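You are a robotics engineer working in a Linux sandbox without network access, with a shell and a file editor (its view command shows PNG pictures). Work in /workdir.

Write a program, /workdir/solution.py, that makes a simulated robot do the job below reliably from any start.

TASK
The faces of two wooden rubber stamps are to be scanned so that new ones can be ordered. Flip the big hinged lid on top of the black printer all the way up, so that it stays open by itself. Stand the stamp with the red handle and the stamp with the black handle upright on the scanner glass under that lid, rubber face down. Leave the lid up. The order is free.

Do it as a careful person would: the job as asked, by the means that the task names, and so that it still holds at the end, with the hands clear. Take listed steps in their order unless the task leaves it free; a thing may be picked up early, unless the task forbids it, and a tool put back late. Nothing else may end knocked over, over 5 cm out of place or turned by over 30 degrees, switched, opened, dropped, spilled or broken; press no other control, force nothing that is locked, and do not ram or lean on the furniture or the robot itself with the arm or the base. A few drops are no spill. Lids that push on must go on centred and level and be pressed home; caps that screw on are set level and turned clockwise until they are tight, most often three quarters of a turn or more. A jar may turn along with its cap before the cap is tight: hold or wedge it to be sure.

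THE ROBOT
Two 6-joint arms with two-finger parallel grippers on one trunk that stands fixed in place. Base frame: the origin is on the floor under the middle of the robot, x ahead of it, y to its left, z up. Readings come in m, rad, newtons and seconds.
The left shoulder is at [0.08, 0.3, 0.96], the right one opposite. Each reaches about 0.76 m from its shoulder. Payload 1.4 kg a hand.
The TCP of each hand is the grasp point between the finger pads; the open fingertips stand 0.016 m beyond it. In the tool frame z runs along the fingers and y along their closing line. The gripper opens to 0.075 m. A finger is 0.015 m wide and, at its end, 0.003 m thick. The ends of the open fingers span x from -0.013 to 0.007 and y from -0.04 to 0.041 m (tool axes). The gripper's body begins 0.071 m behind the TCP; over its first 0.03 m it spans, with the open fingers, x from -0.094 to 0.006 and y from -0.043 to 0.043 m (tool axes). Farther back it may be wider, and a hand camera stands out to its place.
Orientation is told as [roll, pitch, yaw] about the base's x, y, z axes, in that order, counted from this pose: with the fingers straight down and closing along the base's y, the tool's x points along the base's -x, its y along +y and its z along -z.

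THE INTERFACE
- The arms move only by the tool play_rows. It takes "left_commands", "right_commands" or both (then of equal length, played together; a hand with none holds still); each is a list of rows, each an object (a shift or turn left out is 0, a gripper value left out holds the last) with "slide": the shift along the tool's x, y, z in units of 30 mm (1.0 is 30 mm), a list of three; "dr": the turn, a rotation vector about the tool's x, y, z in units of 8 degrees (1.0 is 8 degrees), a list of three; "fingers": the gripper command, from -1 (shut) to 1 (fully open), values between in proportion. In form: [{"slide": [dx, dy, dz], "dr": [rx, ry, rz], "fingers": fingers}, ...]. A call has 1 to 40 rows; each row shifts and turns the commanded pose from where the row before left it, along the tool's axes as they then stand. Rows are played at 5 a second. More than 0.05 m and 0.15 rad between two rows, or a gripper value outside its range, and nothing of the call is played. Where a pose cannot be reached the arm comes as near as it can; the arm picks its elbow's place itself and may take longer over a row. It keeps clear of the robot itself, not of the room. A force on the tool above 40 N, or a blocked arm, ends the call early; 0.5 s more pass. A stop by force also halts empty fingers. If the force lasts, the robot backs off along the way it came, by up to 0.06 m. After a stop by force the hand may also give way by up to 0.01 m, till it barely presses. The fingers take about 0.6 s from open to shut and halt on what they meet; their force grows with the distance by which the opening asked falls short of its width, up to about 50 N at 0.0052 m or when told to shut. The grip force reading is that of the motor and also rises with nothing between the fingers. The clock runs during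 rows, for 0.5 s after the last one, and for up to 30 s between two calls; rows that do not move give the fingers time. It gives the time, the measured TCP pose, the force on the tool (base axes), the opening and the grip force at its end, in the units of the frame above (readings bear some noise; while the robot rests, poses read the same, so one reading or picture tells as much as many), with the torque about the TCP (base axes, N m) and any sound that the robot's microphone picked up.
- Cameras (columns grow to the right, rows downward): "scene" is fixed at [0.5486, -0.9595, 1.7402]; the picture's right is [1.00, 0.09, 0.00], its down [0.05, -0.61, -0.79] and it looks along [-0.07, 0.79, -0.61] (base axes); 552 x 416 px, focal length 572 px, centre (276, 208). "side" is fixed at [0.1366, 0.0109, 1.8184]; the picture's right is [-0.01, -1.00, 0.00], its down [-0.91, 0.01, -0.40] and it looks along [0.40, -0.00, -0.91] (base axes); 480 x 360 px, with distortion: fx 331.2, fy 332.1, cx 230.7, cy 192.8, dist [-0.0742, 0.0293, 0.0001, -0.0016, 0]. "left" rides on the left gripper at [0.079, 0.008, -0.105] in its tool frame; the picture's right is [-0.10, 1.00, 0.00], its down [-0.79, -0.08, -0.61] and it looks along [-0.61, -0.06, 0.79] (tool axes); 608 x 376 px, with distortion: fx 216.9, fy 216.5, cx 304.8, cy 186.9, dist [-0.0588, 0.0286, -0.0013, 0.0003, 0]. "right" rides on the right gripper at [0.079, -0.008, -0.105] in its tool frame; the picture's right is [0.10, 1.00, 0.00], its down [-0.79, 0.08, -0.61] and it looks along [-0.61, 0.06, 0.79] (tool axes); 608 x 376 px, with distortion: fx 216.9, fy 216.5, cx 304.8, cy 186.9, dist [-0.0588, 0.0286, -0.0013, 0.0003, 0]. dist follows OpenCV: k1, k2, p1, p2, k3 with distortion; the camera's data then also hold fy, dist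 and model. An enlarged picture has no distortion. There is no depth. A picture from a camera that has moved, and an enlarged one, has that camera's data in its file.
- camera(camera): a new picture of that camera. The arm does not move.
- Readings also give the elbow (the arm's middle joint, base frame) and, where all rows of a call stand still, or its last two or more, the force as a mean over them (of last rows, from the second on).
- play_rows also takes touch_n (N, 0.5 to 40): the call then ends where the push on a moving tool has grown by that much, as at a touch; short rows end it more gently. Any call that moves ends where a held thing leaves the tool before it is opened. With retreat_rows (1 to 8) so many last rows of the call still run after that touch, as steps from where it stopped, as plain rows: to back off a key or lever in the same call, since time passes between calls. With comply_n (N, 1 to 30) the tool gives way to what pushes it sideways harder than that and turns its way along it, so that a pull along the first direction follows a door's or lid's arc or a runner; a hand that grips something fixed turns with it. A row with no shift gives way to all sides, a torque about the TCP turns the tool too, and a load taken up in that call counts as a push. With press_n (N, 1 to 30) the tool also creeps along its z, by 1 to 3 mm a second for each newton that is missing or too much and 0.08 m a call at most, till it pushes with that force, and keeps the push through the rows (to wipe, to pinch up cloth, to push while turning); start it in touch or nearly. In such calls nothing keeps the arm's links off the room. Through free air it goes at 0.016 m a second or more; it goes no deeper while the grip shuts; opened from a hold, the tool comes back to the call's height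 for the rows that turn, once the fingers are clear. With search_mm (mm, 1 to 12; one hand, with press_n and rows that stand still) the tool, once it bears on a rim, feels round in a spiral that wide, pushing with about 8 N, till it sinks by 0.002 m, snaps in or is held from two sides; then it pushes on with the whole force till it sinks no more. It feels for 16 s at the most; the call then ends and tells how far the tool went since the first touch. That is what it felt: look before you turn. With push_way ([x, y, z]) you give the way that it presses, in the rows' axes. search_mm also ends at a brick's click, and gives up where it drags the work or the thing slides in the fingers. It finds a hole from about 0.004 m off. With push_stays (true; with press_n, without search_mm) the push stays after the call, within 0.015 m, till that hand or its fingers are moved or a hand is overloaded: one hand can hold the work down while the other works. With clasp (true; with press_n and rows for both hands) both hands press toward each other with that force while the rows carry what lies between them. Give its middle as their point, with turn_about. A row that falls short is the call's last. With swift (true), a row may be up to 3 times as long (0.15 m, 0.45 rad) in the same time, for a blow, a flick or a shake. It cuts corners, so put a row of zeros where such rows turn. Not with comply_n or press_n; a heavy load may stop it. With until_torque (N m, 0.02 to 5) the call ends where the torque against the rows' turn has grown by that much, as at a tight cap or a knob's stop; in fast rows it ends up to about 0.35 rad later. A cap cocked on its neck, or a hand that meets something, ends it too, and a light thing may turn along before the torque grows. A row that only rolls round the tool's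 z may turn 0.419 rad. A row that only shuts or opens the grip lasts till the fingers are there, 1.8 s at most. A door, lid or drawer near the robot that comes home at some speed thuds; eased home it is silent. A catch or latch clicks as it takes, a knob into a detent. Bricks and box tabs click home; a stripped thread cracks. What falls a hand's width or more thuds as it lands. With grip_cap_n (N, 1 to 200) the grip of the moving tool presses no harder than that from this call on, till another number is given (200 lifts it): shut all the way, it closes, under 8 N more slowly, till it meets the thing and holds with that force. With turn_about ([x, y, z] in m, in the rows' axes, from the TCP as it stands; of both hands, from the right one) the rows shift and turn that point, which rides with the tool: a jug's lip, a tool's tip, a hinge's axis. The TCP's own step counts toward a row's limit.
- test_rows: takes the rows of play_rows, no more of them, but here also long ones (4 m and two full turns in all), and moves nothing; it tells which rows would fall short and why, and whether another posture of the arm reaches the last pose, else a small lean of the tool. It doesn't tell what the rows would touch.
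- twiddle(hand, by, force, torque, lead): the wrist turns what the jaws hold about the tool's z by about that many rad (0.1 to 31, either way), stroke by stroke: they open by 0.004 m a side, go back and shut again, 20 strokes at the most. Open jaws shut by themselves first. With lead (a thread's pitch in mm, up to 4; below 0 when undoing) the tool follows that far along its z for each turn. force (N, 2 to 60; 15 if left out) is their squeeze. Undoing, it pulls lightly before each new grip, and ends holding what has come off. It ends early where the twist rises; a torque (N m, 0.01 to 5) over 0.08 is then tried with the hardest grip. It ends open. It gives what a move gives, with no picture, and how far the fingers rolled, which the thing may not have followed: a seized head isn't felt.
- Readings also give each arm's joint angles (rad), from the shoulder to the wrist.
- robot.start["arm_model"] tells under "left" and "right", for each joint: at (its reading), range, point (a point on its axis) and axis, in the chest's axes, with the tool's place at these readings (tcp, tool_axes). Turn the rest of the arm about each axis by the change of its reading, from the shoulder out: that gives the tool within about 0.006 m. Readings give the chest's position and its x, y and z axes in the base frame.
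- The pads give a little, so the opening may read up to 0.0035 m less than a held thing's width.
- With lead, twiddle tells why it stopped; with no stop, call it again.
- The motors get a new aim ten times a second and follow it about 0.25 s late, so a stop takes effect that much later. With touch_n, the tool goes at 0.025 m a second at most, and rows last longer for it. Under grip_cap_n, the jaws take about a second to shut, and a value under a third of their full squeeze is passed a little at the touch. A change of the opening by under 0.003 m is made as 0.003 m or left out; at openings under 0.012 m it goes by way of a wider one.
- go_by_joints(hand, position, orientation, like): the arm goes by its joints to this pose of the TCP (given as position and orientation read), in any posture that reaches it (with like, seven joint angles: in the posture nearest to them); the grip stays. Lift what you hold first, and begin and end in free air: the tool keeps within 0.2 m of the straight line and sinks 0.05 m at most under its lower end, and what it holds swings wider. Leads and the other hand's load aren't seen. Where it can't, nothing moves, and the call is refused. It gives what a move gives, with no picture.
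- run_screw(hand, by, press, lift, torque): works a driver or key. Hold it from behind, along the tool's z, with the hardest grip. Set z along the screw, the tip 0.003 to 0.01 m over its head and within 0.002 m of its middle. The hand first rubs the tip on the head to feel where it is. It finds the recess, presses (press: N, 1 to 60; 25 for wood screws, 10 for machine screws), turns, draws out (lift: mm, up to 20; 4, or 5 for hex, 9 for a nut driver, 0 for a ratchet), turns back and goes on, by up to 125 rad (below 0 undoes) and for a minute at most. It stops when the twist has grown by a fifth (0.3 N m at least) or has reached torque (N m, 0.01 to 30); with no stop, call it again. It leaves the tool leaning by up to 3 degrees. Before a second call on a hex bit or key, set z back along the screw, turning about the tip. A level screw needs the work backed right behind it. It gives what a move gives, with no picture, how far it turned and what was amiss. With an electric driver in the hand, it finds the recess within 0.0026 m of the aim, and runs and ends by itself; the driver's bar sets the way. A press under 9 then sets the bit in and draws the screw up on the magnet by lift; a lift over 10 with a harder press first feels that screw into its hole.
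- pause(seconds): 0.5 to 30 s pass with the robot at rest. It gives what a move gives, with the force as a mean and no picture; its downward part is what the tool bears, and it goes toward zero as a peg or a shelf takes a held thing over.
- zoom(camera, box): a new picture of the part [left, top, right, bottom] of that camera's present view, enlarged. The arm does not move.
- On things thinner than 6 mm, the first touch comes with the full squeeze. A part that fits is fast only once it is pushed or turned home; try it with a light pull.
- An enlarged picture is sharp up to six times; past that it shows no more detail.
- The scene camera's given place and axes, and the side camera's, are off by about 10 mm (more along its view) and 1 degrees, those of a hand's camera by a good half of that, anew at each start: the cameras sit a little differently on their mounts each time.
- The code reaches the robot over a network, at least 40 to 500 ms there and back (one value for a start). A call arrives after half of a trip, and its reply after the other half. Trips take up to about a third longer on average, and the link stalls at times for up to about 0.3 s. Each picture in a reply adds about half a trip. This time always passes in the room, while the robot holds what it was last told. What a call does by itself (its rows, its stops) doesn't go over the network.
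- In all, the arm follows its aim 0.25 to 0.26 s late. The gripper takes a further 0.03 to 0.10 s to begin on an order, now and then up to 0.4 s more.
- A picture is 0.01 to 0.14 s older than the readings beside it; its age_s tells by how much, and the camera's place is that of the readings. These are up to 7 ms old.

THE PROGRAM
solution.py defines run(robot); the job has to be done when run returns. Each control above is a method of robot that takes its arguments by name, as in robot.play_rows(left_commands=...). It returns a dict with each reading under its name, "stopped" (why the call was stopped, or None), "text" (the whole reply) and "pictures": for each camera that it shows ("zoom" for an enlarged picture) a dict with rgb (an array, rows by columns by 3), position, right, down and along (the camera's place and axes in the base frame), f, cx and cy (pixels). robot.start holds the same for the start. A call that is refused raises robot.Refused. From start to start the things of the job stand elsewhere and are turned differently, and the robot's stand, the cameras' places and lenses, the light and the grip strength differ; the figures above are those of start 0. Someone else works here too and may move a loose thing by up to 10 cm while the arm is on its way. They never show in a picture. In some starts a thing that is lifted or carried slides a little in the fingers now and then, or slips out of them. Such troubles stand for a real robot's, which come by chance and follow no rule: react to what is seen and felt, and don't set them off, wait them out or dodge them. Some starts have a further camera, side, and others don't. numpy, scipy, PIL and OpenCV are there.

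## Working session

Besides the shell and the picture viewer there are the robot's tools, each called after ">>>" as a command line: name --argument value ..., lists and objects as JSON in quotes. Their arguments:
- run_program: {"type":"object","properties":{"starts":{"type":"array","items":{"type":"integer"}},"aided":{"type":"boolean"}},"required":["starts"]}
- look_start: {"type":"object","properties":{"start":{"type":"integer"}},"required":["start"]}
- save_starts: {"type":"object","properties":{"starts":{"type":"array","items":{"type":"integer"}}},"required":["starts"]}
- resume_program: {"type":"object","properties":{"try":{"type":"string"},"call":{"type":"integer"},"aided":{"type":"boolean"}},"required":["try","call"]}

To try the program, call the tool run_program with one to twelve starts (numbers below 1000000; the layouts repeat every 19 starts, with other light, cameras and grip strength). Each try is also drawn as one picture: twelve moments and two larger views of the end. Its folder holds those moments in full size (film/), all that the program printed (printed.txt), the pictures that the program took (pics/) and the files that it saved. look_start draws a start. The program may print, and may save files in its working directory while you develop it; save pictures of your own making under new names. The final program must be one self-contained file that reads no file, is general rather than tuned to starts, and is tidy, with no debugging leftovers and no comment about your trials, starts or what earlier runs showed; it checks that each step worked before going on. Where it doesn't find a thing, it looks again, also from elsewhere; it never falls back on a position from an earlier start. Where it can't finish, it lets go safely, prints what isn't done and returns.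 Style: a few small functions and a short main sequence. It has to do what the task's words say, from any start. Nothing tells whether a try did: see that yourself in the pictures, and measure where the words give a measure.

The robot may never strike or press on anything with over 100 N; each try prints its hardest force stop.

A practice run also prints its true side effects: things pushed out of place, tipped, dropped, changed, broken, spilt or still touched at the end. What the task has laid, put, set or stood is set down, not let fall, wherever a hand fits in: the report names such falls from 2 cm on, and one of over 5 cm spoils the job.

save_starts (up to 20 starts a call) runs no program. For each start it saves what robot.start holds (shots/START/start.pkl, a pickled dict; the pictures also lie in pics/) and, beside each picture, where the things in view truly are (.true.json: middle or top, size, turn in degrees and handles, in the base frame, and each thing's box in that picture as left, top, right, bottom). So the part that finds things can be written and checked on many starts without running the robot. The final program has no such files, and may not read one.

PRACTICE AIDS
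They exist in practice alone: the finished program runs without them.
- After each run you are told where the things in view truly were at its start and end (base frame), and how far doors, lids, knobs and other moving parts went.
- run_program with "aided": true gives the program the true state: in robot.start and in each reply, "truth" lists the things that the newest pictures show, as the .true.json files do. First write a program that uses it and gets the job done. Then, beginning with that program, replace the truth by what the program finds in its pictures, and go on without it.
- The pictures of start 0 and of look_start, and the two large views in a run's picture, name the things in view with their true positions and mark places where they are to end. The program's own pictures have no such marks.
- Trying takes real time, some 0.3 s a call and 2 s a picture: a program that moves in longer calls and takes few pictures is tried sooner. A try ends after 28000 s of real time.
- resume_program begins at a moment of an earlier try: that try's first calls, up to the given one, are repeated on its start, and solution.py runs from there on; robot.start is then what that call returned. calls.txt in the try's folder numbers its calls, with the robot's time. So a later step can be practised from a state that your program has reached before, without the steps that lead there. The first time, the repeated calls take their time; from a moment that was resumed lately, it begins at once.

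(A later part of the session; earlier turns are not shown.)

>>> run_program --starts '[3012,4000,4001,4002,4003,4004]'

```text
start 3012: the program ran to its end; ended at 195 s after 149 calls; force stops 0; side effects: none; picture: runs/055_start3012/film.png
truly, at the start (base frame, m): scanner lid middle [0.714, -0.07, 0.855], turned to -0.0 degrees (shut 0.0, open 88.0); paid stamp middle [0.598, 0.171, 0.754], turned 145.0 degrees; scanner glass top [0.713, -0.07, 0.842], turned -90.0 degrees; true copy stamp middle [0.486, 0.336, 0.754], turned -40.0 degrees; printer power key middle [0.611, -0.254, 0.864], slid to -0.0 (shut 0.0, open 0.002); printer copy key middle [0.637, -0.254, 0.864], slid to -0.0 (shut 0.0, open 0.002); handwritten note middle [0.595, -0.404, 0.75], its own corners [[0.502, -0.452, 0.75], [0.676, -0.471, 0.75], [0.688, -0.356, 0.75], [0.514, -0.338, 0.75]], 100% lying open; printer test page key middle [0.663, -0.254, 0.864], slid to -0.0 (shut 0.0, open 0.002); paper slip middle [0.474, -0.095, 0.72], its own corners [[0.465, -0.145, 0.72], [0.524, -0.08, 0.72], [0.484, -0.044, 0.72], [0.425, -0.109, 0.72]], 100% lying open; printer output flap middle [0.585, -0.102, 0.787], turned to 0.0 degrees (shut 0.0, open 88.0); printer head cleaning key middle [0.689, -0.254, 0.864], slid to -0.0 (shut 0.0, open 0.002); usb lead middle [0.594, -0.543, 0.768]; power strip switch middle [0.717, -0.431, 0.783], turned to 12.0 degrees (shut -12.0, open 12.0); paper cassette middle [0.659, -0.102, 0.734], slid to 0.0 (shut 0.0, open 0.165); wad of copy paper middle [0.673, -0.102, 0.733], turned -90.0 degrees; calculator zero key middle [0.511, -0.637, 0.781], slid to -0.0 (shut 0.0, open 0.002)
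truly, at the end (base frame, m): scanner lid middle [0.836, -0.068, 0.987], turned to 88.0 degrees (shut 0.0, open 88.0); paid stamp middle [0.687, 0.008, 0.876], turned 134.0 degrees; scanner glass top [0.721, -0.069, 0.842], turned -90.0 degrees; true copy stamp middle [0.656, -0.052, 0.876], turned -72.0 degrees; printer power key middle [0.621, -0.254, 0.864], slid to -0.0 (shut 0.0, open 0.002); printer copy key middle [0.647, -0.254, 0.864], slid to -0.0 (shut 0.0, open 0.002); printer test page key middle [0.673, -0.254, 0.864], slid to -0.0 (shut 0.0, open 0.002); handwritten note middle [0.595, -0.404, 0.75], its own corners [[0.502, -0.452, 0.75], [0.676, -0.47, 0.75], [0.688, -0.356, 0.75], [0.514, -0.338, 0.75]], 100% lying open; printer head cleaning key middle [0.699, -0.253, 0.864], slid to -0.0 (shut 0.0, open 0.002); paper slip middle [0.474, -0.095, 0.72], its own corners [[0.465, -0.145, 0.72], [0.524, -0.08, 0.72], [0.484, -0.044, 0.72], [0.425, -0.109, 0.72]], 100% lying open; printer output flap middle [0.594, -0.102, 0.787], turned to 0.0 degrees (shut 0.0, open 88.0); usb lead middle [0.594, -0.543, 0.768]; calculator zero key middle [0.511, -0.637, 0.781], slid to -0.0 (shut 0.0, open 0.002); power strip switch middle [0.717, -0.426, 0.783], turned to 12.0 degrees (shut -12.0, open 12.0); calculator point key middle [0.53, -0.64, 0.781], slid to -0.0 (shut 0.0, open 0.002); calculator double zero key middle [0.507, -0.657, 0.781], slid to -0.0 (shut 0.0, open 0.002)
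truly, parts that move: scanner lid turns from 0 (shut) to 88 (open) degrees: -0 at the start, -0 to 88 on the way, 88 at the end; printer power key slides from 0 (shut) to 2 (open) mm: -0 at the start, -0 to -0 on the way, -0 at the end; printer copy key slides from 0 (shut) to 2 (open) mm: -0 at the start, -0 to -0 on the way, -0 at the end; printer test page key slides from 0 (shut) to 2 (open) mm: -0 at the start, -0 to -0 on the way, -0 at the end; printer output flap turns from 0 (shut) to 88 (open) degrees: 0 at the start, 0 to 0 on the way, 0 at the end; printer head cleaning key slides from 0 (shut) to 2 (open) mm: -0 at the start, -0 to -0 on the way, -0 at the end; power strip switch turns from -12 (shut) to 12 (open) degrees: 12 at the start, 12 to 12 on the way, 12 at the end; paper cassette slides from 0 (shut) to 165 (open) mm: 0 at the start, 0 to 0 on the way, 0 at the end

start 4000: the program ran to its end; ended at 225 s after 147 calls; force stops 0; side effects: none; picture: runs/055_start4000/film.png
truly, at the start (base frame, m): scanner lid middle [0.714, -0.07, 0.855], turned to -0.0 degrees (shut 0.0, open 88.0); paid stamp middle [0.598, 0.171, 0.754], turned 145.0 degrees; scanner glass top [0.713, -0.07, 0.842], turned -90.0 degrees; true copy stamp middle [0.486, 0.336, 0.754], turned -40.0 degrees; printer power key middle [0.611, -0.254, 0.864], slid to -0.0 (shut 0.0, open 0.002); printer copy key middle [0.637, -0.254, 0.864], slid to -0.0 (shut 0.0, open 0.002); handwritten note middle [0.595, -0.404, 0.75], its own corners [[0.502, -0.452, 0.75], [0.676, -0.471, 0.75], [0.688, -0.356, 0.75], [0.514, -0.338, 0.75]], 100% lying open; printer test page key middle [0.663, -0.254, 0.864], slid to -0.0 (shut 0.0, open 0.002);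 paper slip middle [0.474, -0.095, 0.72], its own corners [[0.465, -0.145, 0.72], [0.524, -0.08, 0.72], [0.484, -0.044, 0.72], [0.425, -0.109, 0.72]], 100% lying open; printer output flap middle [0.585, -0.102, 0.787], turned to 0.0 degrees (shut 0.0, open 88.0); printer head cleaning key middle [0.689, -0.254, 0.864], slid to -0.0 (shut 0.0, open 0.002); usb lead middle [0.594, -0.543, 0.768]; paper cassette middle [0.659, -0.102, 0.734], slid to 0.0 (shut 0.0, open 0.165); power strip switch middle [0.717, -0.431, 0.783], turned to 12.0 degrees (shut -12.0, open 12.0); wad of copy paper middle [0.673, -0.102, 0.733], turned -90.0 degrees; calculator zero key middle [0.511, -0.637, 0.781], slid to -0.0 (shut 0.0, open 0.002)
truly, at the end (base frame, m): scanner lid middle [0.838, -0.069, 0.987], turned to 88.0 degrees (shut 0.0, open 88.0); paid stamp middle [0.694, 0.008, 0.876], turned 134.0 degrees; scanner glass top [0.723, -0.069, 0.842], turned -90.0 degrees; true copy stamp middle [0.665, -0.046, 0.876], turned -72.0 degrees; printer power key middle [0.621, -0.253, 0.864], slid to -0.0 (shut 0.0, open 0.002); printer copy key middle [0.647, -0.253, 0.864], slid to -0.0 (shut 0.0, open 0.002); printer test page key middle [0.673, -0.253, 0.864], slid to -0.0 (shut 0.0, open 0.002); handwritten note middle [0.595, -0.404, 0.75], its own corners [[0.502, -0.452, 0.75], [0.676, -0.47, 0.75], [0.688, -0.356, 0.75], [0.514, -0.338, 0.75]], 100% lying open; printer head cleaning key middle [0.699, -0.253, 0.864], slid to -0.0 (shut 0.0, open 0.002); paper slip middle [0.474, -0.095, 0.72], its own corners [[0.465, -0.145, 0.72], [0.524, -0.08, 0.72], [0.484, -0.044, 0.72], [0.425, -0.109, 0.72]], 100% lying open; printer output flap middle [0.595, -0.101, 0.787],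 turned to 0.0 degrees (shut 0.0, open 88.0); usb lead middle [0.594, -0.543, 0.768]; calculator zero key middle [0.511, -0.637, 0.781], slid to -0.0 (shut 0.0, open 0.002); power strip switch middle [0.717, -0.426, 0.783], turned to 12.0 degrees (shut -12.0, open 12.0); calculator point key middle [0.53, -0.64, 0.781], slid to -0.0 (shut 0.0, open 0.002); calculator double zero key middle [0.507, -0.657, 0.781], slid to -0.0 (shut 0.0, open 0.002)
truly, parts that move: scanner lid turns from 0 (shut) to 88 (open) degrees: -0 at the start, -0 to 88 on the way, 88 at the end; printer power key slides from 0 (shut) to 2 (open) mm: -0 at the start, -0 to -0 on the way, -0 at the end; printer copy key slides from 0 (shut) to 2 (open) mm: -0 at the start, -0 to -0 on the way, -0 at the end; printer test page key slides from 0 (shut) to 2 (open) mm: -0 at the start, -0 to -0 on the way, -0 at the end; printer output flap turns from 0 (shut) to 88 (open) degrees: 0 at the start, 0 to 0 on the way, 0 at the end; printer head cleaning key slides from 0 (shut) to 2 (open) mm: -0 at the start, -0 to -0 on the way, -0 at the end; paper cassette slides from 0 (shut) to 165 (open) mm: 0 at the start, 0 to 0 on the way, 0 at the end; power strip switch turns from -12 (shut) to 12 (open) degrees: 12 at the start, 12 to 12 on the way, 12 at the end

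start 4001: the program ran to its end; ended at 246 s after 166 calls; force stops 0; side effects: none; picture: runs/055_start4001/film.png
truly, at the start (base frame, m): scanner lid middle [0.664, -0.07, 0.855], turned to -0.0 degrees (shut 0.0, open 88.0); paid stamp middle [0.436, 0.152, 0.754], turned 44.0 degrees; scanner glass top [0.663, -0.07, 0.842], turned -90.0 degrees; true copy stamp middle [0.389, 0.297, 0.754], turned 48.0 degrees; printer power key middle [0.561, -0.254, 0.864], slid to -0.0 (shut 0.0, open 0.002); printer copy key middle [0.587, -0.254, 0.864], slid to -0.0 (shut 0.0, open 0.002); printer test page key middle [0.613, -0.254, 0.864], slid to -0.0 (shut 0.0, open 0.002); handwritten note middle [0.545, -0.404, 0.75], its own corners [[0.452, -0.452, 0.75], [0.626, -0.471, 0.75], [0.638, -0.356, 0.75], [0.464, -0.338, 0.75]], 100% lying open; printer head cleaning key middle [0.639, -0.254, 0.864], slid to -0.0 (shut 0.0, open 0.002); printer output flap middle [0.535, -0.102, 0.787], turned to 0.0 degrees (shut 0.0, open 88.0); paper slip middle [0.424, -0.095, 0.72], its own corners [[0.415, -0.145, 0.72], [0.474, -0.08, 0.72], [0.434, -0.044, 0.72], [0.375, -0.109, 0.72]], 100% lying open; usb lead middle [0.544, -0.543, 0.768]; paper cassette middle [0.609, -0.102, 0.734], slid to 0.0 (shut 0.0, open 0.165); wad of copy paper middle [0.623, -0.102, 0.733], turned -90.0 degrees; printer plug middle [0.711, -0.421, 0.784], turned 12.0 degrees; calculator zero key middle [0.461, -0.637, 0.781], slid to -0.0 (shut 0.0, open 0.002)
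truly, at the end (base frame, m): scanner lid middle [0.782, -0.069, 0.987], turned to 88.0 degrees (shut 0.0, open 88.0); paid stamp middle [0.629, -0.05, 0.876], turned 36.0 degrees; scanner glass top [0.667, -0.07, 0.842], turned -90.0 degrees; true copy stamp middle [0.663, 0.012, 0.876], turned 60.0 degrees; printer power key middle [0.565, -0.254, 0.864], slid to -0.0 (shut 0.0, open 0.002); printer copy key middle [0.591, -0.254, 0.864], slid to -0.0 (shut 0.0, open 0.002); printer test page key middle [0.617, -0.254, 0.864], slid to -0.0 (shut 0.0, open 0.002); printer head cleaning key middle [0.643, -0.254, 0.864], slid to -0.0 (shut 0.0, open 0.002); handwritten note middle [0.545, -0.404, 0.75], its own corners [[0.452, -0.452, 0.75], [0.626, -0.471, 0.75], [0.638, -0.356, 0.75], [0.464, -0.338, 0.75]], 100% lying open; printer output flap middle [0.54, -0.102, 0.787], turned to 0.0 degrees (shut 0.0, open 88.0); usb lead middle [0.544, -0.543, 0.768]; paper slip middle [0.424, -0.095, 0.72], its own corners [[0.415, -0.145, 0.72], [0.474, -0.08, 0.72], [0.434, -0.044, 0.72], [0.375, -0.109, 0.72]], 100% lying open; power strip switch middle [0.667, -0.431, 0.783], turned to 12.0 degrees (shut -12.0, open 12.0); calculator zero key middle [0.461, -0.637, 0.781], slid to -0.0 (shut 0.0, open 0.002); calculator point key middle [0.48, -0.64, 0.781], slid to -0.0 (shut 0.0, open 0.002); calculator all clear key middle [0.499, -0.644, 0.781], slid to -0.0 (shut 0.0, open 0.002)
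truly, parts that move: scanner lid turns from 0 (shut) to 88 (open) degrees: -0 at the start, -0 to 88 on the way, 88 at the end; printer power key slides from 0 (shut) to 2 (open) mm: -0 at the start, -0 to -0 on the way, -0 at the end; printer copy key slides from 0 (shut) to 2 (open) mm: -0 at the start, -0 to -0 on the way, -0 at the end; printer test page key slides from 0 (shut) to 2 (open) mm: -0 at the start, -0 to -0 on the way, -0 at the end; printer head cleaning key slides from 0 (shut) to 2 (open) mm: -0 at the start, -0 to -0 on the way, -0 at the end; printer output flap turns from 0 (shut) to 88 (open) degrees: 0 at the start, 0 to 0 on the way, 0 at the end; paper cassette slides from 0 (shut) to 165 (open) mm: 0 at the start, 0 to 0 on the way, 0 at the end; calculator zero key slides from 0 (shut) to 2 (open) mm: -0 at the start, -0 to -0 on the way, -0 at the end

start 4002: the program ran to its end; ended at 207 s after 138 calls; force stops 0; side effects: none; picture: runs/055_start4002/film.png
truly, at the start (base frame, m): scanner lid middle [0.614, -0.07, 0.855], turned to -0.0 degrees (shut 0.0, open 88.0); paid stamp middle [0.348, 0.164, 0.754], turned -153.0 degrees; scanner glass top [0.613, -0.07, 0.842], turned -90.0 degrees; true copy stamp middle [0.504, 0.362, 0.754], turned -147.0 degrees; printer power key middle [0.511, -0.254, 0.864], slid to -0.0 (shut 0.0, open 0.002); printer copy key middle [0.537, -0.254, 0.864], slid to -0.0 (shut 0.0, open 0.002); printer test page key middle [0.563, -0.254, 0.864], slid to -0.0 (shut 0.0, open 0.002); handwritten note middle [0.495, -0.404, 0.75], its own corners [[0.402, -0.452, 0.75], [0.576, -0.471, 0.75], [0.588, -0.356, 0.75], [0.414, -0.338, 0.75]], 100% lying open; printer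 head cleaning key middle [0.589, -0.254, 0.864], slid to -0.0 (shut 0.0, open 0.002); printer output flap middle [0.485, -0.102, 0.787], turned to 0.0 degrees (shut 0.0, open 88.0); paper slip middle [0.374, -0.095, 0.72], its own corners [[0.365, -0.145, 0.72], [0.424, -0.08, 0.72], [0.384, -0.044, 0.72], [0.325, -0.109, 0.72]], 100% lying open; usb lead middle [0.494, -0.543, 0.768]; paper cassette middle [0.559, -0.102, 0.734], slid to 0.0 (shut 0.0, open 0.165); printer plug middle [0.661, -0.421, 0.784], turned 12.0 degrees; wad of copy paper middle [0.573, -0.102, 0.733], turned -90.0 degrees; printer cord middle [0.68, -0.338, 0.763]
truly, at the end (base frame, m): scanner lid middle [0.728, -0.069, 0.987], turned to 88.0 degrees (shut 0.0, open 88.0); paid stamp middle [0.614, 0.0, 0.876], turned 167.0 degrees; scanner glass top [0.613, -0.07, 0.842], turned -90.0 degrees; true copy stamp middle [0.574, -0.057, 0.876], turned 171.0 degrees; printer power key middle [0.511, -0.254, 0.864], slid to -0.0 (shut 0.0, open 0.002); printer copy key middle [0.537, -0.254, 0.864], slid to -0.0 (shut 0.0, open 0.002); printer test page key middle [0.563, -0.254, 0.864], slid to -0.0 (shut 0.0, open 0.002); printer head cleaning key middle [0.589, -0.254, 0.864], slid to -0.0 (shut 0.0, open 0.002); handwritten note middle [0.495, -0.404, 0.75], its own corners [[0.402, -0.452, 0.75], [0.576, -0.471, 0.75], [0.588, -0.356, 0.75], [0.414, -0.338, 0.75]], 100% lying open; printer output flap middle [0.486, -0.102, 0.787], turned to 0.0 degrees (shut 0.0, open 88.0); usb lead middle [0.494, -0.543, 0.768]; power strip switch middle [0.617, -0.431, 0.783], turned to 12.0 degrees (shut -12.0, open 12.0); paper slip middle [0.374, -0.095, 0.72], its own corners [[0.365, -0.145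, 0.72], [0.424, -0.08, 0.72], [0.384, -0.044, 0.72], [0.325, -0.109, 0.72]], 100% lying open; printer plug middle [0.661, -0.421, 0.784], turned 12.0 degrees; power strip middle [0.661, -0.421, 0.765], turned 12.0 degrees; printer cord middle [0.68, -0.338, 0.763]
truly, parts that move: scanner lid turns from 0 (shut) to 88 (open) degrees: -0 at the start, -0 to 88 on the way, 88 at the end; printer power key slides from 0 (shut) to 2 (open) mm: -0 at the start, -0 to -0 on the way, -0 at the end; printer copy key slides from 0 (shut) to 2 (open) mm: -0 at the start, -0 to -0 on the way, -0 at the end; printer test page key slides from 0 (shut) to 2 (open) mm: -0 at the start, -0 to -0 on the way, -0 at the end; printer head cleaning key slides from 0 (shut) to 2 (open) mm: -0 at the start, -0 to -0 on the way, -0 at the end; printer output flap turns from 0 (shut) to 88 (open) degrees: 0 at the start, 0 to 0 on the way, 0 at the end; paper cassette slides from 0 (shut) to 165 (open) mm: 0 at the start, 0 to 0 on the way, 0 at the end; ink port flap turns from 0 (shut) to 100 (open) degrees: -0 at the start, -0 to -0 on the way, -0 at the end

start 4003: the program ran to its end; ended at 252 s after 152 calls; force stops 0; side effects: none; picture: runs/055_start4003/film.png
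truly, at the start (base frame, m): scanner lid middle [0.664, -0.12, 0.855], turned to -0.0 degrees (shut 0.0, open 88.0); paid stamp middle [0.402, 0.121, 0.754], turned -138.0 degrees; scanner glass top [0.663, -0.12, 0.842], turned -90.0 degrees; true copy stamp middle [0.499, 0.304, 0.754], turned -42.0 degrees; printer power key middle [0.561, -0.304, 0.864], slid to -0.0 (shut 0.0, open 0.002); printer copy key middle [0.587, -0.304, 0.864], slid to -0.0 (shut 0.0, open 0.002); printer test page key middle [0.613, -0.304, 0.864], slid to -0.0 (shut 0.0, open 0.002); printer output flap middle [0.535, -0.152, 0.787], turned to 0.0 degrees (shut 0.0, open 88.0); paper slip middle [0.424, -0.145, 0.72], its own corners [[0.415, -0.195, 0.72], [0.474, -0.13, 0.72], [0.434, -0.094, 0.72], [0.375, -0.159, 0.72]], 100% lying open; printer head cleaning key middle [0.639, -0.304, 0.864], slid to -0.0 (shut 0.0, open 0.002); handwritten note middle [0.545, -0.454, 0.75], its own corners [[0.452, -0.502, 0.75], [0.626, -0.521, 0.75], [0.638, -0.406, 0.75], [0.464, -0.388, 0.75]], 100% lying open; paper cassette middle [0.609, -0.152, 0.734], slid to 0.0 (shut 0.0, open 0.165); wad of copy paper middle [0.623, -0.152, 0.733], turned -90.0 degrees; power strip switch middle [0.667, -0.481, 0.783], turned to 12.0 degrees (shut -12.0, open 12.0); usb lead middle [0.544, -0.593, 0.768]; printer middle [0.681, -0.152, 0.794], turned -90.0 degrees
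truly, at the end (base frame, m): scanner lid middle [0.785, -0.119, 0.987], turned to 88.0 degrees (shut 0.0, open 88.0); paid stamp middle [0.656, -0.041, 0.876], turned -139.0 degrees; scanner glass top [0.671, -0.118, 0.842], turned -91.0 degrees; true copy stamp middle [0.619, -0.101, 0.876], turned -77.0 degrees; printer power key middle [0.567, -0.301, 0.864], slid to -0.0 (shut 0.0, open 0.002); printer copy key middle [0.593, -0.301, 0.864], slid to -0.0 (shut 0.0, open 0.002); printer test page key middle [0.619, -0.302, 0.864], slid to -0.0 (shut 0.0, open 0.002); printer head cleaning key middle [0.645, -0.302, 0.864], slid to -0.0 (shut 0.0, open 0.002); printer output flap middle [0.543, -0.149, 0.787], turned to 0.0 degrees (shut 0.0, open 88.0); handwritten note middle [0.545, -0.454, 0.75], its own corners [[0.452, -0.502, 0.75], [0.626, -0.521, 0.75], [0.638, -0.406, 0.75], [0.464, -0.388, 0.75]], 100% lying open; paper slip middle [0.424, -0.145, 0.72], its own corners [[0.415, -0.195, 0.72], [0.474, -0.13, 0.72], [0.434, -0.094, 0.72], [0.375, -0.159, 0.72]], 100% lying open; usb lead middle [0.544, -0.593, 0.768]; power strip switch middle [0.667, -0.481, 0.783], turned to 12.0 degrees (shut -12.0, open 12.0); paper cassette middle [0.616, -0.15, 0.734], slid to 0.0 (shut 0.0, open 0.165); wad of copy paper middle [0.63, -0.15, 0.733], turned -91.0 degrees; printer plug middle [0.711, -0.471, 0.784], turned 12.0 degrees
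truly, parts that move: scanner lid turns from 0 (shut) to 88 (open) degrees: -0 at the start, -0 to 88 on the way, 88 at the end; printer power key slides from 0 (shut) to 2 (open) mm: -0 at the start, -0 to -0 on the way, -0 at the end; printer copy key slides from 0 (shut) to 2 (open) mm: -0 at the start, -0 to -0 on the way, -0 at the end; printer test page key slides from 0 (shut) to 2 (open) mm: -0 at the start, -0 to -0 on the way, -0 at the end; printer output flap turns from 0 (shut) to 88 (open) degrees: 0 at the start, 0 to 0 on the way, 0 at the end; printer head cleaning key slides from 0 (shut) to 2 (open) mm: -0 at the start, -0 to -0 on the way, -0 at the end; paper cassette slides from 0 (shut) to 165 (open) mm: 0 at the start, 0 to 0 on the way, 0 at the end; power strip switch turns from -12 (shut) to 12 (open) degrees: 12 at the start, 12 to 12 on the way, 12 at the end

start 4004: the program ran to its end; ended at 180 s after 134 calls; force stops 0; side effects: none; picture: runs/055_start4004/film.png
truly, at the start (base frame, m): scanner lid middle [0.614, -0.02, 0.855], turned to -0.0 degrees (shut 0.0, open 88.0); paid stamp middle [0.391, 0.247, 0.754], turned 147.0 degrees; scanner glass top [0.613, -0.02, 0.842], turned -90.0 degrees; true copy stamp middle [0.472, 0.342, 0.754], turned -40.0 degrees; printer power key middle [0.511, -0.204, 0.864], slid to -0.0 (shut 0.0, open 0.002); printer copy key middle [0.537, -0.204, 0.864], slid to -0.0 (shut 0.0, open 0.002); handwritten note middle [0.495, -0.354, 0.75], its own corners [[0.402, -0.402, 0.75], [0.576, -0.421, 0.75], [0.588, -0.306, 0.75], [0.414, -0.288, 0.75]], 100% lying open; printer test page key middle [0.563, -0.204, 0.864], slid to -0.0 (shut 0.0, open 0.002);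 printer head cleaning key middle [0.589, -0.204, 0.864], slid to -0.0 (shut 0.0, open 0.002); usb lead middle [0.494, -0.493, 0.768]; power strip switch middle [0.617, -0.381, 0.783], turned to 12.0 degrees (shut -12.0, open 12.0); printer output flap middle [0.485, -0.052, 0.787], turned to 0.0 degrees (shut 0.0, open 88.0); printer plug middle [0.661, -0.371, 0.784], turned 12.0 degrees; power strip middle [0.661, -0.371, 0.765], turned 12.0 degrees; paper slip middle [0.374, -0.045, 0.72], its own corners [[0.365, -0.095, 0.72], [0.424, -0.03, 0.72], [0.384, 0.006, 0.72], [0.325, -0.059, 0.72]], 100% lying open; printer cord middle [0.68, -0.288, 0.763]
truly, at the end (base frame, m): scanner lid middle [0.734, -0.019, 0.987], turned to 88.0 degrees (shut 0.0, open 88.0); paid stamp middle [0.611, 0.041, 0.876], turned 157.0 degrees; scanner glass top [0.619, -0.017, 0.842], turned -91.0 degrees; true copy stamp middle [0.57, -0.012, 0.876], turned -76.0 degrees; printer power key middle [0.513, -0.198, 0.864], slid to -0.0 (shut 0.0, open 0.002); printer copy key middle [0.539, -0.199, 0.864], slid to -0.0 (shut 0.0, open 0.002); printer test page key middle [0.565, -0.2, 0.864], slid to -0.0 (shut 0.0, open 0.002); handwritten note middle [0.495, -0.354, 0.75], its own corners [[0.402, -0.402, 0.75], [0.576, -0.421, 0.75], [0.588, -0.306, 0.75], [0.414, -0.288, 0.75]], 100% lying open; printer head cleaning key middle [0.591, -0.2, 0.864], slid to -0.0 (shut 0.0, open 0.002); usb lead middle [0.494, -0.493, 0.768]; power strip switch middle [0.617, -0.381, 0.783], turned to 12.0 degrees (shut -12.0, open 12.0); calculator zero key middle [0.411, -0.587, 0.781], slid to -0.0 (shut 0.0, open 0.002); calculator point key middle [0.43, -0.59, 0.781], slid to -0.0 (shut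 0.0, open 0.002); printer plug middle [0.661, -0.371, 0.784], turned 12.0 degrees; calculator all clear key middle [0.449, -0.594, 0.781], slid to -0.0 (shut 0.0, open 0.002); calculator double zero key middle [0.407, -0.607, 0.781], slid to -0.0 (shut 0.0, open 0.002)
truly, parts that move: scanner lid turns from 0 (shut) to 88 (open) degrees: -0 at the start, -0 to 88 on the way, 88 at the end; printer power key slides from 0 (shut) to 2 (open) mm: -0 at the start, -0 to -0 on the way, -0 at the end; printer copy key slides from 0 (shut) to 2 (open) mm: -0 at the start, -0 to -0 on the way, -0 at the end; printer test page key slides from 0 (shut) to 2 (open) mm: -0 at the start, -0 to -0 on the way, -0 at the end; printer head cleaning key slides from 0 (shut) to 2 (open) mm: -0 at the start, -0 to -0 on the way, -0 at the end; power strip switch turns from -12 (shut) to 12 (open) degrees: 12 at the start, 12 to 12 on the way, 12 at the end; printer output flap turns from 0 (shut) to 88 (open) degrees: 0 at the start, 0 to 0 on the way, 0 at the end; paper cassette slides from 0 (shut) to 165 (open) mm: 0 at the start, 0 to 0 on the way, 0 at the end
```

>>> run_program --starts '[4005,4006,4007,4011,4014,4017]'

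```text
start 4005: the program ran to its end; ended at 200 s after 144 calls; force stops 0; side effects: none; picture: runs/056_start4005/film.png
truly, at the start (base frame, m): scanner lid middle [0.664, -0.12, 0.855], turned to -0.0 degrees (shut 0.0, open 88.0); paid stamp middle [0.545, 0.116, 0.754], turned 64.0 degrees; scanner glass top [0.663, -0.12, 0.842], turned -90.0 degrees; true copy stamp middle [0.523, 0.315, 0.754], turned -29.0 degrees; printer power key middle [0.561, -0.304, 0.864], slid to -0.0 (shut 0.0, open 0.002); printer copy key middle [0.587, -0.304, 0.864], slid to -0.0 (shut 0.0, open 0.002); printer test page key middle [0.613, -0.304, 0.864], slid to -0.0 (shut 0.0, open 0.002); printer output flap middle [0.535, -0.152, 0.787], turned to 0.0 degrees (shut 0.0, open 88.0); paper slip middle [0.424, -0.145, 0.72], its own corners [[0.415, -0.195, 0.72], [0.474, -0.13, 0.72], [0.434, -0.094, 0.72], [0.375, -0.159, 0.72]], 100% lying open; printer head cleaning key middle [0.639, -0.304, 0.864], slid to -0.0 (shut 0.0, open 0.002); handwritten note middle [0.545, -0.454, 0.75], its own corners [[0.452, -0.502, 0.75], [0.626, -0.521, 0.75], [0.638, -0.406, 0.75], [0.464, -0.388, 0.75]], 100% lying open; paper cassette middle [0.609, -0.152, 0.734], slid to 0.0 (shut 0.0, open 0.165); wad of copy paper middle [0.623, -0.152, 0.733], turned -90.0 degrees; power strip switch middle [0.667, -0.481, 0.783], turned to 12.0 degrees (shut -12.0, open 12.0); usb lead middle [0.544, -0.593, 0.768]; printer middle [0.681, -0.152, 0.794], turned -90.0 degrees
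truly, at the end (base frame, m): scanner lid middle [0.785, -0.119, 0.987], turned to 88.0 degrees (shut 0.0, open 88.0); paid stamp middle [0.613, -0.104, 0.876], turned 49.0 degrees; scanner glass top [0.67, -0.118, 0.842], turned -91.0 degrees; true copy stamp middle [0.656, -0.05, 0.876], turned -61.0 degrees; printer power key middle [0.564, -0.299, 0.864], slid to -0.0 (shut 0.0, open 0.002); printer copy key middle [0.59, -0.3, 0.864], slid to -0.0 (shut 0.0, open 0.002); printer test page key middle [0.616, -0.3, 0.864], slid to -0.0 (shut 0.0, open 0.002); printer head cleaning key middle [0.642, -0.301, 0.864], slid to -0.0 (shut 0.0, open 0.002); printer output flap middle [0.542, -0.147, 0.787], turned to 0.0 degrees (shut 0.0, open 88.0); handwritten note middle [0.545, -0.454, 0.75], its own corners [[0.452, -0.502, 0.75], [0.626, -0.521, 0.75], [0.638, -0.406, 0.75], [0.464, -0.388, 0.75]], 100% lying open; paper slip middle [0.424, -0.145, 0.72], its own corners [[0.415, -0.195, 0.72], [0.474, -0.13, 0.72], [0.434, -0.094, 0.72], [0.375, -0.159, 0.72]], 100% lying open; paper cassette middle [0.616, -0.148, 0.734], slid to 0.0 (shut 0.0, open 0.165); usb lead middle [0.544, -0.593, 0.768]; power strip switch middle [0.667, -0.481, 0.783], turned to 12.0 degrees (shut -12.0, open 12.0); wad of copy paper middle [0.629, -0.149, 0.733], turned -91.0 degrees; printer plug middle [0.711, -0.471, 0.784], turned 12.0 degrees
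truly, parts that move: scanner lid turns from 0 (shut) to 88 (open) degrees: -0 at the start, -0 to 88 on the way, 88 at the end; printer power key slides from 0 (shut) to 2 (open) mm: -0 at the start, -0 to -0 on the way, -0 at the end; printer copy key slides from 0 (shut) to 2 (open) mm: -0 at the start, -0 to -0 on the way, -0 at the end; printer test page key slides from 0 (shut) to 2 (open) mm: -0 at the start, -0 to -0 on the way, -0 at the end; printer output flap turns from 0 (shut) to 88 (open) degrees: 0 at the start, 0 to 0 on the way, 0 at the end; printer head cleaning key slides from 0 (shut) to 2 (open) mm: -0 at the start, -0 to -0 on the way, -0 at the end; paper cassette slides from 0 (shut) to 165 (open) mm: 0 at the start, 0 to 0 on the way, 0 at the end; power strip switch turns from -12 (shut) to 12 (open) degrees: 12 at the start, 12 to 12 on the way, 12 at the end

start 4006: the program ran to its end; ended at 206 s after 156 calls; force stops 0; side effects: none; picture: runs/056_start4006/film.png
truly, at the start (base frame, m): scanner lid middle [0.664, -0.07, 0.855], turned to -0.0 degrees (shut 0.0, open 88.0); paid stamp middle [0.457, 0.122, 0.754], turned -11.0 degrees; scanner glass top [0.663, -0.07, 0.842], turned -90.0 degrees; true copy stamp middle [0.556, 0.192, 0.754], turned 6.0 degrees; printer power key middle [0.561, -0.254, 0.864], slid to -0.0 (shut 0.0, open 0.002); printer copy key middle [0.587, -0.254, 0.864], slid to -0.0 (shut 0.0, open 0.002); printer test page key middle [0.613, -0.254, 0.864], slid to -0.0 (shut 0.0, open 0.002); handwritten note middle [0.545, -0.404, 0.75], its own corners [[0.452, -0.452, 0.75], [0.626, -0.471, 0.75], [0.638, -0.356, 0.75], [0.464, -0.338, 0.75]], 100% lying open; printer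 head cleaning key middle [0.639, -0.254, 0.864], slid to -0.0 (shut 0.0, open 0.002); printer output flap middle [0.535, -0.102, 0.787], turned to 0.0 degrees (shut 0.0, open 88.0); paper slip middle [0.424, -0.095, 0.72], its own corners [[0.415, -0.145, 0.72], [0.474, -0.08, 0.72], [0.434, -0.044, 0.72], [0.375, -0.109, 0.72]], 100% lying open; usb lead middle [0.544, -0.543, 0.768]; paper cassette middle [0.609, -0.102, 0.734], slid to 0.0 (shut 0.0, open 0.165); wad of copy paper middle [0.623, -0.102, 0.733], turned -90.0 degrees; printer cord middle [0.73, -0.338, 0.763]; power strip middle [0.711, -0.421, 0.765], turned 12.0 degrees
truly, at the end (base frame, m): scanner lid middle [0.784, -0.069, 0.987], turned to 88.0 degrees (shut 0.0, open 88.0); paid stamp middle [0.658, 0.009, 0.876], turned -13.0 degrees; scanner glass top [0.669, -0.067, 0.842], turned -91.0 degrees; true copy stamp middle [0.618, -0.05, 0.876], turned -14.0 degrees; printer power key middle [0.563, -0.248, 0.864], slid to -0.0 (shut 0.0, open 0.002); printer copy key middle [0.589, -0.249, 0.864], slid to -0.0 (shut 0.0, open 0.002); printer test page key middle [0.615, -0.25, 0.864], slid to -0.0 (shut 0.0, open 0.002); printer head cleaning key middle [0.641, -0.25, 0.864], slid to -0.0 (shut 0.0, open 0.002); handwritten note middle [0.545, -0.404, 0.75], its own corners [[0.452, -0.452, 0.75], [0.626, -0.471, 0.75], [0.638, -0.356, 0.75], [0.464, -0.338, 0.75]], 100% lying open; printer output flap middle [0.541, -0.096, 0.787], turned to 0.0 degrees (shut 0.0, open 88.0); paper slip middle [0.424, -0.095, 0.72], its own corners [[0.415, -0.145, 0.72], [0.474, -0.08, 0.72], [0.434, -0.044, 0.72], [0.375, -0.109, 0.72]], 100% lying open; usb lead middle [0.544, -0.543, 0.768]; power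 strip switch middle [0.667, -0.431, 0.783], turned to 12.0 degrees (shut -12.0, open 12.0); calculator zero key middle [0.461, -0.637, 0.781], slid to -0.0 (shut 0.0, open 0.002); calculator point key middle [0.48, -0.64, 0.781], slid to -0.0 (shut 0.0, open 0.002); printer plug middle [0.711, -0.421, 0.784], turned 12.0 degrees
truly, parts that move: scanner lid turns from 0 (shut) to 88 (open) degrees: -0 at the start, -0 to 88 on the way, 88 at the end; printer power key slides from 0 (shut) to 2 (open) mm: -0 at the start, -0 to -0 on the way, -0 at the end; printer copy key slides from 0 (shut) to 2 (open) mm: -0 at the start, -0 to -0 on the way, -0 at the end; printer test page key slides from 0 (shut) to 2 (open) mm: -0 at the start, -0 to -0 on the way, -0 at the end; printer head cleaning key slides from 0 (shut) to 2 (open) mm: -0 at the start, -0 to -0 on the way, -0 at the end; printer output flap turns from 0 (shut) to 88 (open) degrees: 0 at the start, 0 to 0 on the way, 0 at the end; paper cassette slides from 0 (shut) to 165 (open) mm: 0 at the start, 0 to 0 on the way, 0 at the end; ink port flap turns from 0 (shut) to 100 (open) degrees: -0 at the start, -0 to -0 on the way, -0 at the end

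start 4007: the program ran to its end; ended at 208 s after 136 calls; force stops 0; side effects: none; picture: runs/056_start4007/film.png
truly, at the start (base frame, m): scanner lid middle [0.714, -0.02, 0.855], turned to -0.0 degrees (shut 0.0, open 88.0); paid stamp middle [0.449, 0.249, 0.754], turned -60.0 degrees; scanner glass top [0.713, -0.02, 0.842], turned -90.0 degrees; true copy stamp middle [0.611, 0.412, 0.754], turned -62.0 degrees; printer power key middle [0.611, -0.204, 0.864], slid to -0.0 (shut 0.0, open 0.002); handwritten note middle [0.595, -0.354, 0.75], its own corners [[0.502, -0.402, 0.75], [0.676, -0.421, 0.75], [0.688, -0.306, 0.75], [0.514, -0.288, 0.75]], 100% lying open; printer copy key middle [0.637, -0.204, 0.864], slid to -0.0 (shut 0.0, open 0.002); printer test page key middle [0.663, -0.204, 0.864], slid to -0.0 (shut 0.0, open 0.002); usb lead middle [0.594, -0.493, 0.768]; printer head cleaning key middle [0.689, -0.204, 0.864], slid to -0.0 (shut 0.0, open 0.002); paper slip middle [0.474, -0.045, 0.72], its own corners [[0.465, -0.095, 0.72], [0.524, -0.03, 0.72], [0.484, 0.006, 0.72], [0.425, -0.059, 0.72]], 100% lying open; calculator zero key middle [0.511, -0.587, 0.781], slid to -0.0 (shut 0.0, open 0.002); printer output flap middle [0.585, -0.052, 0.787], turned to 0.0 degrees (shut 0.0, open 88.0); calculator point key middle [0.53, -0.59, 0.781], slid to -0.0 (shut 0.0, open 0.002); calculator double zero key middle [0.507, -0.607, 0.781], slid to -0.0 (shut 0.0, open 0.002); power strip switch middle [0.717, -0.381, 0.783], turned to 12.0 degrees (shut -12.0, open 12.0)
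truly, at the end (base frame, m): scanner lid middle [0.834, -0.018, 0.987], turned to 88.0 degrees (shut 0.0, open 88.0); paid stamp middle [0.671, 0.003, 0.876], turned -76.0 degrees; scanner glass top [0.719, -0.021, 0.842], turned -89.0 degrees; true copy stamp middle [0.707, 0.059, 0.876], turned -95.0 degrees; printer power key middle [0.621, -0.207, 0.864], slid to -0.0 (shut 0.0, open 0.002); printer copy key middle [0.646, -0.206, 0.864], slid to -0.0 (shut 0.0, open 0.002); handwritten note middle [0.595, -0.354, 0.75], its own corners [[0.502, -0.402, 0.75], [0.676, -0.42, 0.75], [0.688, -0.306, 0.75], [0.514, -0.288, 0.75]], 100% lying open; printer test page key middle [0.672, -0.206, 0.864], slid to -0.0 (shut 0.0, open 0.002); usb lead middle [0.594, -0.493, 0.768]; printer head cleaning key middle [0.698, -0.205, 0.864], slid to -0.0 (shut 0.0, open 0.002); calculator zero key middle [0.511, -0.587, 0.781], slid to -0.0 (shut 0.0, open 0.002); calculator point key middle [0.53, -0.59, 0.781], slid to -0.0 (shut 0.0, open 0.002); calculator double zero key middle [0.507, -0.607, 0.781], slid to -0.0 (shut 0.0, open 0.002); calculator all clear key middle [0.549, -0.594, 0.781], slid to -0.0 (shut 0.0, open 0.002); calculator one key middle [0.526, -0.611, 0.781], slid to -0.0 (shut 0.0, open 0.002); calculator clear entry key middle [0.567, -0.598, 0.781], slid to -0.0 (shut 0.0, open 0.002)
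truly, parts that move: scanner lid turns from 0 (shut) to 88 (open) degrees: -0 at the start, -0 to 88 on the way, 88 at the end; printer power key slides from 0 (shut) to 2 (open) mm: -0 at the start, -0 to -0 on the way, -0 at the end; printer copy key slides from 0 (shut) to 2 (open) mm: -0 at the start, -0 to -0 on the way, -0 at the end; printer test page key slides from 0 (shut) to 2 (open) mm: -0 at the start, -0 to -0 on the way, -0 at the end; printer head cleaning key slides from 0 (shut) to 2 (open) mm: -0 at the start, -0 to -0 on the way, -0 at the end; calculator zero key slides from 0 (shut) to 2 (open) mm: -0 at the start, -0 to -0 on the way, -0 at the end; printer output flap turns from 0 (shut) to 88 (open) degrees: 0 at the start, 0 to 0 on the way, 0 at the end; calculator point key slides from 0 (shut) to 2 (open) mm: -0 at the start, -0 to -0 on the way, -0 at the end

start 4011: the program ran to its end; ended at 228 s after 156 calls; force stops 3, the hardest at 40 N; side effects: printer lid was not taken as far as it goes; picture: runs/056_start4011/film.png
truly, at the start (base frame, m): scanner lid middle [0.714, -0.12, 0.855], turned to -0.0 degrees (shut 0.0, open 88.0); paid stamp middle [0.41, 0.15, 0.754], turned 158.0 degrees; scanner glass top [0.713, -0.12, 0.842], turned -90.0 degrees; true copy stamp middle [0.592, 0.072, 0.754], turned -146.0 degrees; printer power key middle [0.611, -0.304, 0.864], slid to -0.0 (shut 0.0, open 0.002); paper slip middle [0.474, -0.145, 0.72], its own corners [[0.465, -0.195, 0.72], [0.524, -0.13, 0.72], [0.484, -0.094, 0.72], [0.425, -0.159, 0.72]], 100% lying open; printer copy key middle [0.637, -0.304, 0.864], slid to -0.0 (shut 0.0, open 0.002); printer output flap middle [0.585,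 -0.152, 0.787], turned to 0.0 degrees (shut 0.0, open 88.0); printer test page key middle [0.663, -0.304, 0.864], slid to -0.0 (shut 0.0, open 0.002); handwritten note middle [0.595, -0.454, 0.75], its own corners [[0.502, -0.502, 0.75], [0.676, -0.521, 0.75], [0.688, -0.406, 0.75], [0.514, -0.388, 0.75]], 100% lying open; printer head cleaning key middle [0.689, -0.304, 0.864], slid to -0.0 (shut 0.0, open 0.002); paper cassette middle [0.659, -0.152, 0.734], slid to 0.0 (shut 0.0, open 0.165); wad of copy paper middle [0.673, -0.152, 0.733], turned -90.0 degrees; usb lead middle [0.594, -0.593, 0.768]; printer middle [0.731, -0.152, 0.794], turned -90.0 degrees; printer cord middle [0.78, -0.388, 0.763]
truly, at the end (base frame, m): scanner lid middle [0.794, -0.121, 0.975], turned to 67.6 degrees (shut 0.0, open 88.0); paid stamp middle [0.71, -0.037, 0.876], turned 175.0 degrees; scanner glass top [0.722, -0.122, 0.842], turned -90.0 degrees; true copy stamp middle [0.669, -0.093, 0.876], turned -169.0 degrees; printer power key middle [0.621, -0.306, 0.864], slid to -0.0 (shut 0.0, open 0.002); printer copy key middle [0.647, -0.306, 0.864], slid to -0.0 (shut 0.0, open 0.002); printer test page key middle [0.673, -0.306, 0.864], slid to -0.0 (shut 0.0, open 0.002); paper slip middle [0.474, -0.145, 0.72], its own corners [[0.465, -0.195, 0.72], [0.524, -0.13, 0.72], [0.484, -0.094, 0.72], [0.425, -0.159, 0.72]], 100% lying open; printer output flap middle [0.595, -0.154, 0.787], turned to 0.0 degrees (shut 0.0, open 88.0); printer head cleaning key middle [0.699, -0.306, 0.864], slid to -0.0 (shut 0.0, open 0.002); handwritten note middle [0.595, -0.454, 0.75], its own corners [[0.502, -0.502, 0.75], [0.676, -0.521, 0.75], [0.688, -0.406, 0.75], [0.514, -0.388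, 0.75]], 100% lying open; usb lead middle [0.594, -0.593, 0.768]; paper cassette middle [0.669, -0.154, 0.734], slid to 0.0 (shut 0.0, open 0.165); power strip switch middle [0.717, -0.481, 0.782], turned to 12.0 degrees (shut -12.0, open 12.0); wad of copy paper middle [0.683, -0.154, 0.733], turned -90.0 degrees; calculator zero key middle [0.511, -0.687, 0.781], slid to -0.0 (shut 0.0, open 0.002)
truly, parts that move: scanner lid turns from 0 (shut) to 88 (open) degrees: -0 at the start, -0 to 73 on the way, 67.6 at the end; printer power key slides from 0 (shut) to 2 (open) mm: -0 at the start, -0 to -0 on the way, -0 at the end; printer copy key slides from 0 (shut) to 2 (open) mm: -0 at the start, -0 to -0 on the way, -0 at the end; printer output flap turns from 0 (shut) to 88 (open) degrees: 0 at the start, 0 to 0 on the way, 0 at the end; printer test page key slides from 0 (shut) to 2 (open) mm: -0 at the start, -0 to -0 on the way, -0 at the end; printer head cleaning key slides from 0 (shut) to 2 (open) mm: -0 at the start, -0 to -0 on the way, -0 at the end; paper cassette slides from 0 (shut) to 165 (open) mm: 0 at the start, 0 to 0 on the way, 0 at the end; ink port flap turns from 0 (shut) to 100 (open) degrees: -0 at the start, -0 to -0 on the way, -0 at the end

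start 4014: the program ran to its end; ended at 198 s after 148 calls; force stops 0; side effects: none; picture: runs/056_start4014/film.png
truly, at the start (base frame, m): scanner lid middle [0.714, -0.07, 0.855], turned to -0.0 degrees (shut 0.0, open 88.0); paid stamp middle [0.593, 0.191, 0.754], turned 108.0 degrees; scanner glass top [0.713, -0.07, 0.842], turned -90.0 degrees; true copy stamp middle [0.501, 0.214, 0.754], turned -96.0 degrees; printer power key middle [0.611, -0.254, 0.864], slid to -0.0 (shut 0.0, open 0.002); printer copy key middle [0.637, -0.254, 0.864], slid to -0.0 (shut 0.0, open 0.002); handwritten note middle [0.595, -0.404, 0.75], its own corners [[0.502, -0.452, 0.75], [0.676, -0.471, 0.75], [0.688, -0.356, 0.75], [0.514, -0.338, 0.75]], 100% lying open; printer test page key middle [0.663, -0.254, 0.864], slid to -0.0 (shut 0.0, open 0.002); paper slip middle [0.474, -0.095, 0.72], its own corners [[0.465, -0.145, 0.72], [0.524, -0.08, 0.72], [0.484, -0.044, 0.72], [0.425, -0.109, 0.72]], 100% lying open; printer output flap middle [0.585, -0.102, 0.787], turned to 0.0 degrees (shut 0.0, open 88.0); printer head cleaning key middle [0.689, -0.254, 0.864], slid to -0.0 (shut 0.0, open 0.002); usb lead middle [0.594, -0.543, 0.768]; power strip switch middle [0.717, -0.431, 0.783], turned to 12.0 degrees (shut -12.0, open 12.0); paper cassette middle [0.659, -0.102, 0.734], slid to 0.0 (shut 0.0, open 0.165); calculator zero key middle [0.511, -0.637, 0.781], slid to -0.0 (shut 0.0, open 0.002); wad of copy paper middle [0.673, -0.102, 0.733], turned -90.0 degrees
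truly, at the end (base frame, m): scanner lid middle [0.834, -0.069, 0.987], turned to 88.0 degrees (shut 0.0, open 88.0); paid stamp middle [0.685, 0.016, 0.876], turned 95.0 degrees; scanner glass top [0.719, -0.072, 0.842], turned -89.0 degrees; true copy stamp middle [0.652, -0.049, 0.876], turned -116.0 degrees; printer power key middle [0.62, -0.258, 0.864], slid to -0.0 (shut 0.0, open 0.002); printer copy key middle [0.646, -0.257, 0.864], slid to -0.0 (shut 0.0, open 0.002); printer test page key middle [0.672, -0.257, 0.864], slid to -0.0 (shut 0.0, open 0.002); handwritten note middle [0.595, -0.404, 0.75], its own corners [[0.502, -0.452, 0.75], [0.676, -0.47, 0.75], [0.688, -0.356, 0.75], [0.514, -0.338, 0.75]], 100% lying open; printer head cleaning key middle [0.698, -0.256, 0.864], slid to -0.0 (shut 0.0, open 0.002); paper slip middle [0.474, -0.095, 0.72], its own corners [[0.465, -0.145, 0.72], [0.524, -0.08, 0.72], [0.484, -0.044, 0.72], [0.425, -0.109, 0.72]], 100% lying open; printer output flap middle [0.592, -0.106, 0.787], turned to 0.0 degrees (shut 0.0, open 88.0); usb lead middle [0.594, -0.543, 0.768]; calculator zero key middle [0.511, -0.637, 0.781], slid to -0.0 (shut 0.0, open 0.002); calculator point key middle [0.53, -0.64, 0.781], slid to -0.0 (shut 0.0, open 0.002); power strip switch middle [0.717, -0.426, 0.783], turned to 12.0 degrees (shut -12.0, open 12.0); calculator double zero key middle [0.507, -0.657, 0.781], slid to -0.0 (shut 0.0, open 0.002)
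truly, parts that move: scanner lid turns from 0 (shut) to 88 (open) degrees: -0 at the start, -0 to 88 on the way, 88 at the end; printer power key slides from 0 (shut) to 2 (open) mm: -0 at the start, -0 to -0 on the way, -0 at the end; printer copy key slides from 0 (shut) to 2 (open) mm: -0 at the start, -0 to -0 on the way, -0 at the end; printer test page key slides from 0 (shut) to 2 (open) mm: -0 at the start, -0 to -0 on the way, -0 at the end; printer output flap turns from 0 (shut) to 88 (open) degrees: 0 at the start, 0 to 0 on the way, 0 at the end; printer head cleaning key slides from 0 (shut) to 2 (open) mm: -0 at the start, -0 to -0 on the way, -0 at the end; power strip switch turns from -12 (shut) to 12 (open) degrees: 12 at the start, 12 to 12 on the way, 12 at the end; paper cassette slides from 0 (shut) to 165 (open) mm: 0 at the start, 0 to 0 on the way, 0 at the end

start 4017: the program ran to its end; ended at 461 s after 263 calls; force stops 0; side effects: printer lid was not taken as far as it goes; picture: runs/056_start4017/film.png
truly, at the start (base frame, m): scanner lid middle [0.714, -0.12, 0.855], turned to -0.0 degrees (shut 0.0, open 88.0); paid stamp middle [0.433, 0.215, 0.754], turned 44.0 degrees; scanner glass top [0.713, -0.12, 0.842], turned -90.0 degrees; true copy stamp middle [0.533, 0.302, 0.754], turned 100.0 degrees; printer power key middle [0.611, -0.304, 0.864], slid to -0.0 (shut 0.0, open 0.002); paper slip middle [0.474, -0.145, 0.72], its own corners [[0.465, -0.195, 0.72], [0.524, -0.13, 0.72], [0.484, -0.094, 0.72], [0.425, -0.159, 0.72]], 100% lying open; printer copy key middle [0.637, -0.304, 0.864], slid to -0.0 (shut 0.0, open 0.002); printer output flap middle [0.585, -0.152, 0.787], turned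 to 0.0 degrees (shut 0.0, open 88.0); printer test page key middle [0.663, -0.304, 0.864], slid to -0.0 (shut 0.0, open 0.002); handwritten note middle [0.595, -0.454, 0.75], its own corners [[0.502, -0.502, 0.75], [0.676, -0.521, 0.75], [0.688, -0.406, 0.75], [0.514, -0.388, 0.75]], 100% lying open; printer head cleaning key middle [0.689, -0.304, 0.864], slid to -0.0 (shut 0.0, open 0.002); paper cassette middle [0.659, -0.152, 0.734], slid to 0.0 (shut 0.0, open 0.165); wad of copy paper middle [0.673, -0.152, 0.733], turned -90.0 degrees; usb lead middle [0.594, -0.593, 0.768]; power strip switch middle [0.717, -0.481, 0.783], turned to 12.0 degrees (shut -12.0, open 12.0); printer middle [0.731, -0.152, 0.794], turned -90.0 degrees
truly, at the end (base frame, m): scanner lid middle [0.78, -0.119, 0.97], turned to 62.4 degrees (shut 0.0, open 88.0); paid stamp middle [0.711, -0.042, 0.876], turned 18.0 degrees; scanner glass top [0.718, -0.12, 0.842], turned -90.0 degrees; true copy stamp middle [0.67, -0.095, 0.876], turned 67.0 degrees; printer power key middle [0.616, -0.305, 0.864], slid to -0.0 (shut 0.0, open 0.002); printer copy key middle [0.642, -0.305, 0.864], slid to -0.0 (shut 0.0, open 0.002); printer test page key middle [0.668, -0.304, 0.864], slid to -0.0 (shut 0.0, open 0.002); paper slip middle [0.474, -0.145, 0.72], its own corners [[0.465, -0.195, 0.72], [0.524, -0.13, 0.72], [0.484, -0.094, 0.72], [0.425, -0.159, 0.72]], 100% lying open; printer head cleaning key middle [0.694, -0.304, 0.864], slid to -0.0 (shut 0.0, open 0.002); printer output flap middle [0.59, -0.153, 0.787], turned to 0.0 degrees (shut 0.0, open 88.0); handwritten note middle [0.595, -0.454, 0.75], its own corners [[0.502, -0.502, 0.75], [0.676, -0.521, 0.75], [0.688, -0.406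, 0.75], [0.514, -0.388, 0.75]], 100% lying open; usb lead middle [0.594, -0.593, 0.768]; paper cassette middle [0.664, -0.152, 0.734], slid to 0.0 (shut 0.0, open 0.165); power strip switch middle [0.717, -0.481, 0.783], turned to 12.0 degrees (shut -12.0, open 12.0); calculator zero key middle [0.511, -0.687, 0.781], slid to -0.0 (shut 0.0, open 0.002); wad of copy paper middle [0.678, -0.152, 0.733], turned -90.0 degrees
truly, parts that move: scanner lid turns from 0 (shut) to 88 (open) degrees: -0 at the start, -0 to 62.5 on the way, 62.4 at the end; printer power key slides from 0 (shut) to 2 (open) mm: -0 at the start, -0 to -0 on the way, -0 at the end; printer copy key slides from 0 (shut) to 2 (open) mm: -0 at the start, -0 to -0 on the way, -0 at the end; printer output flap turns from 0 (shut) to 88 (open) degrees: 0 at the start, 0 to 0 on the way, 0 at the end; printer test page key slides from 0 (shut) to 2 (open) mm: -0 at the start, -0 to -0 on the way, -0 at the end; printer head cleaning key slides from 0 (shut) to 2 (open) mm: -0 at the start, -0 to -0 on the way, -0 at the end; paper cassette slides from 0 (shut) to 165 (open) mm: 0 at the start, 0 to 0 on the way, 0 at the end; power strip switch turns from -12 (shut) to 12 (open) degrees: 12 at the start, 12 to 12 on the way, 12 at the end
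```

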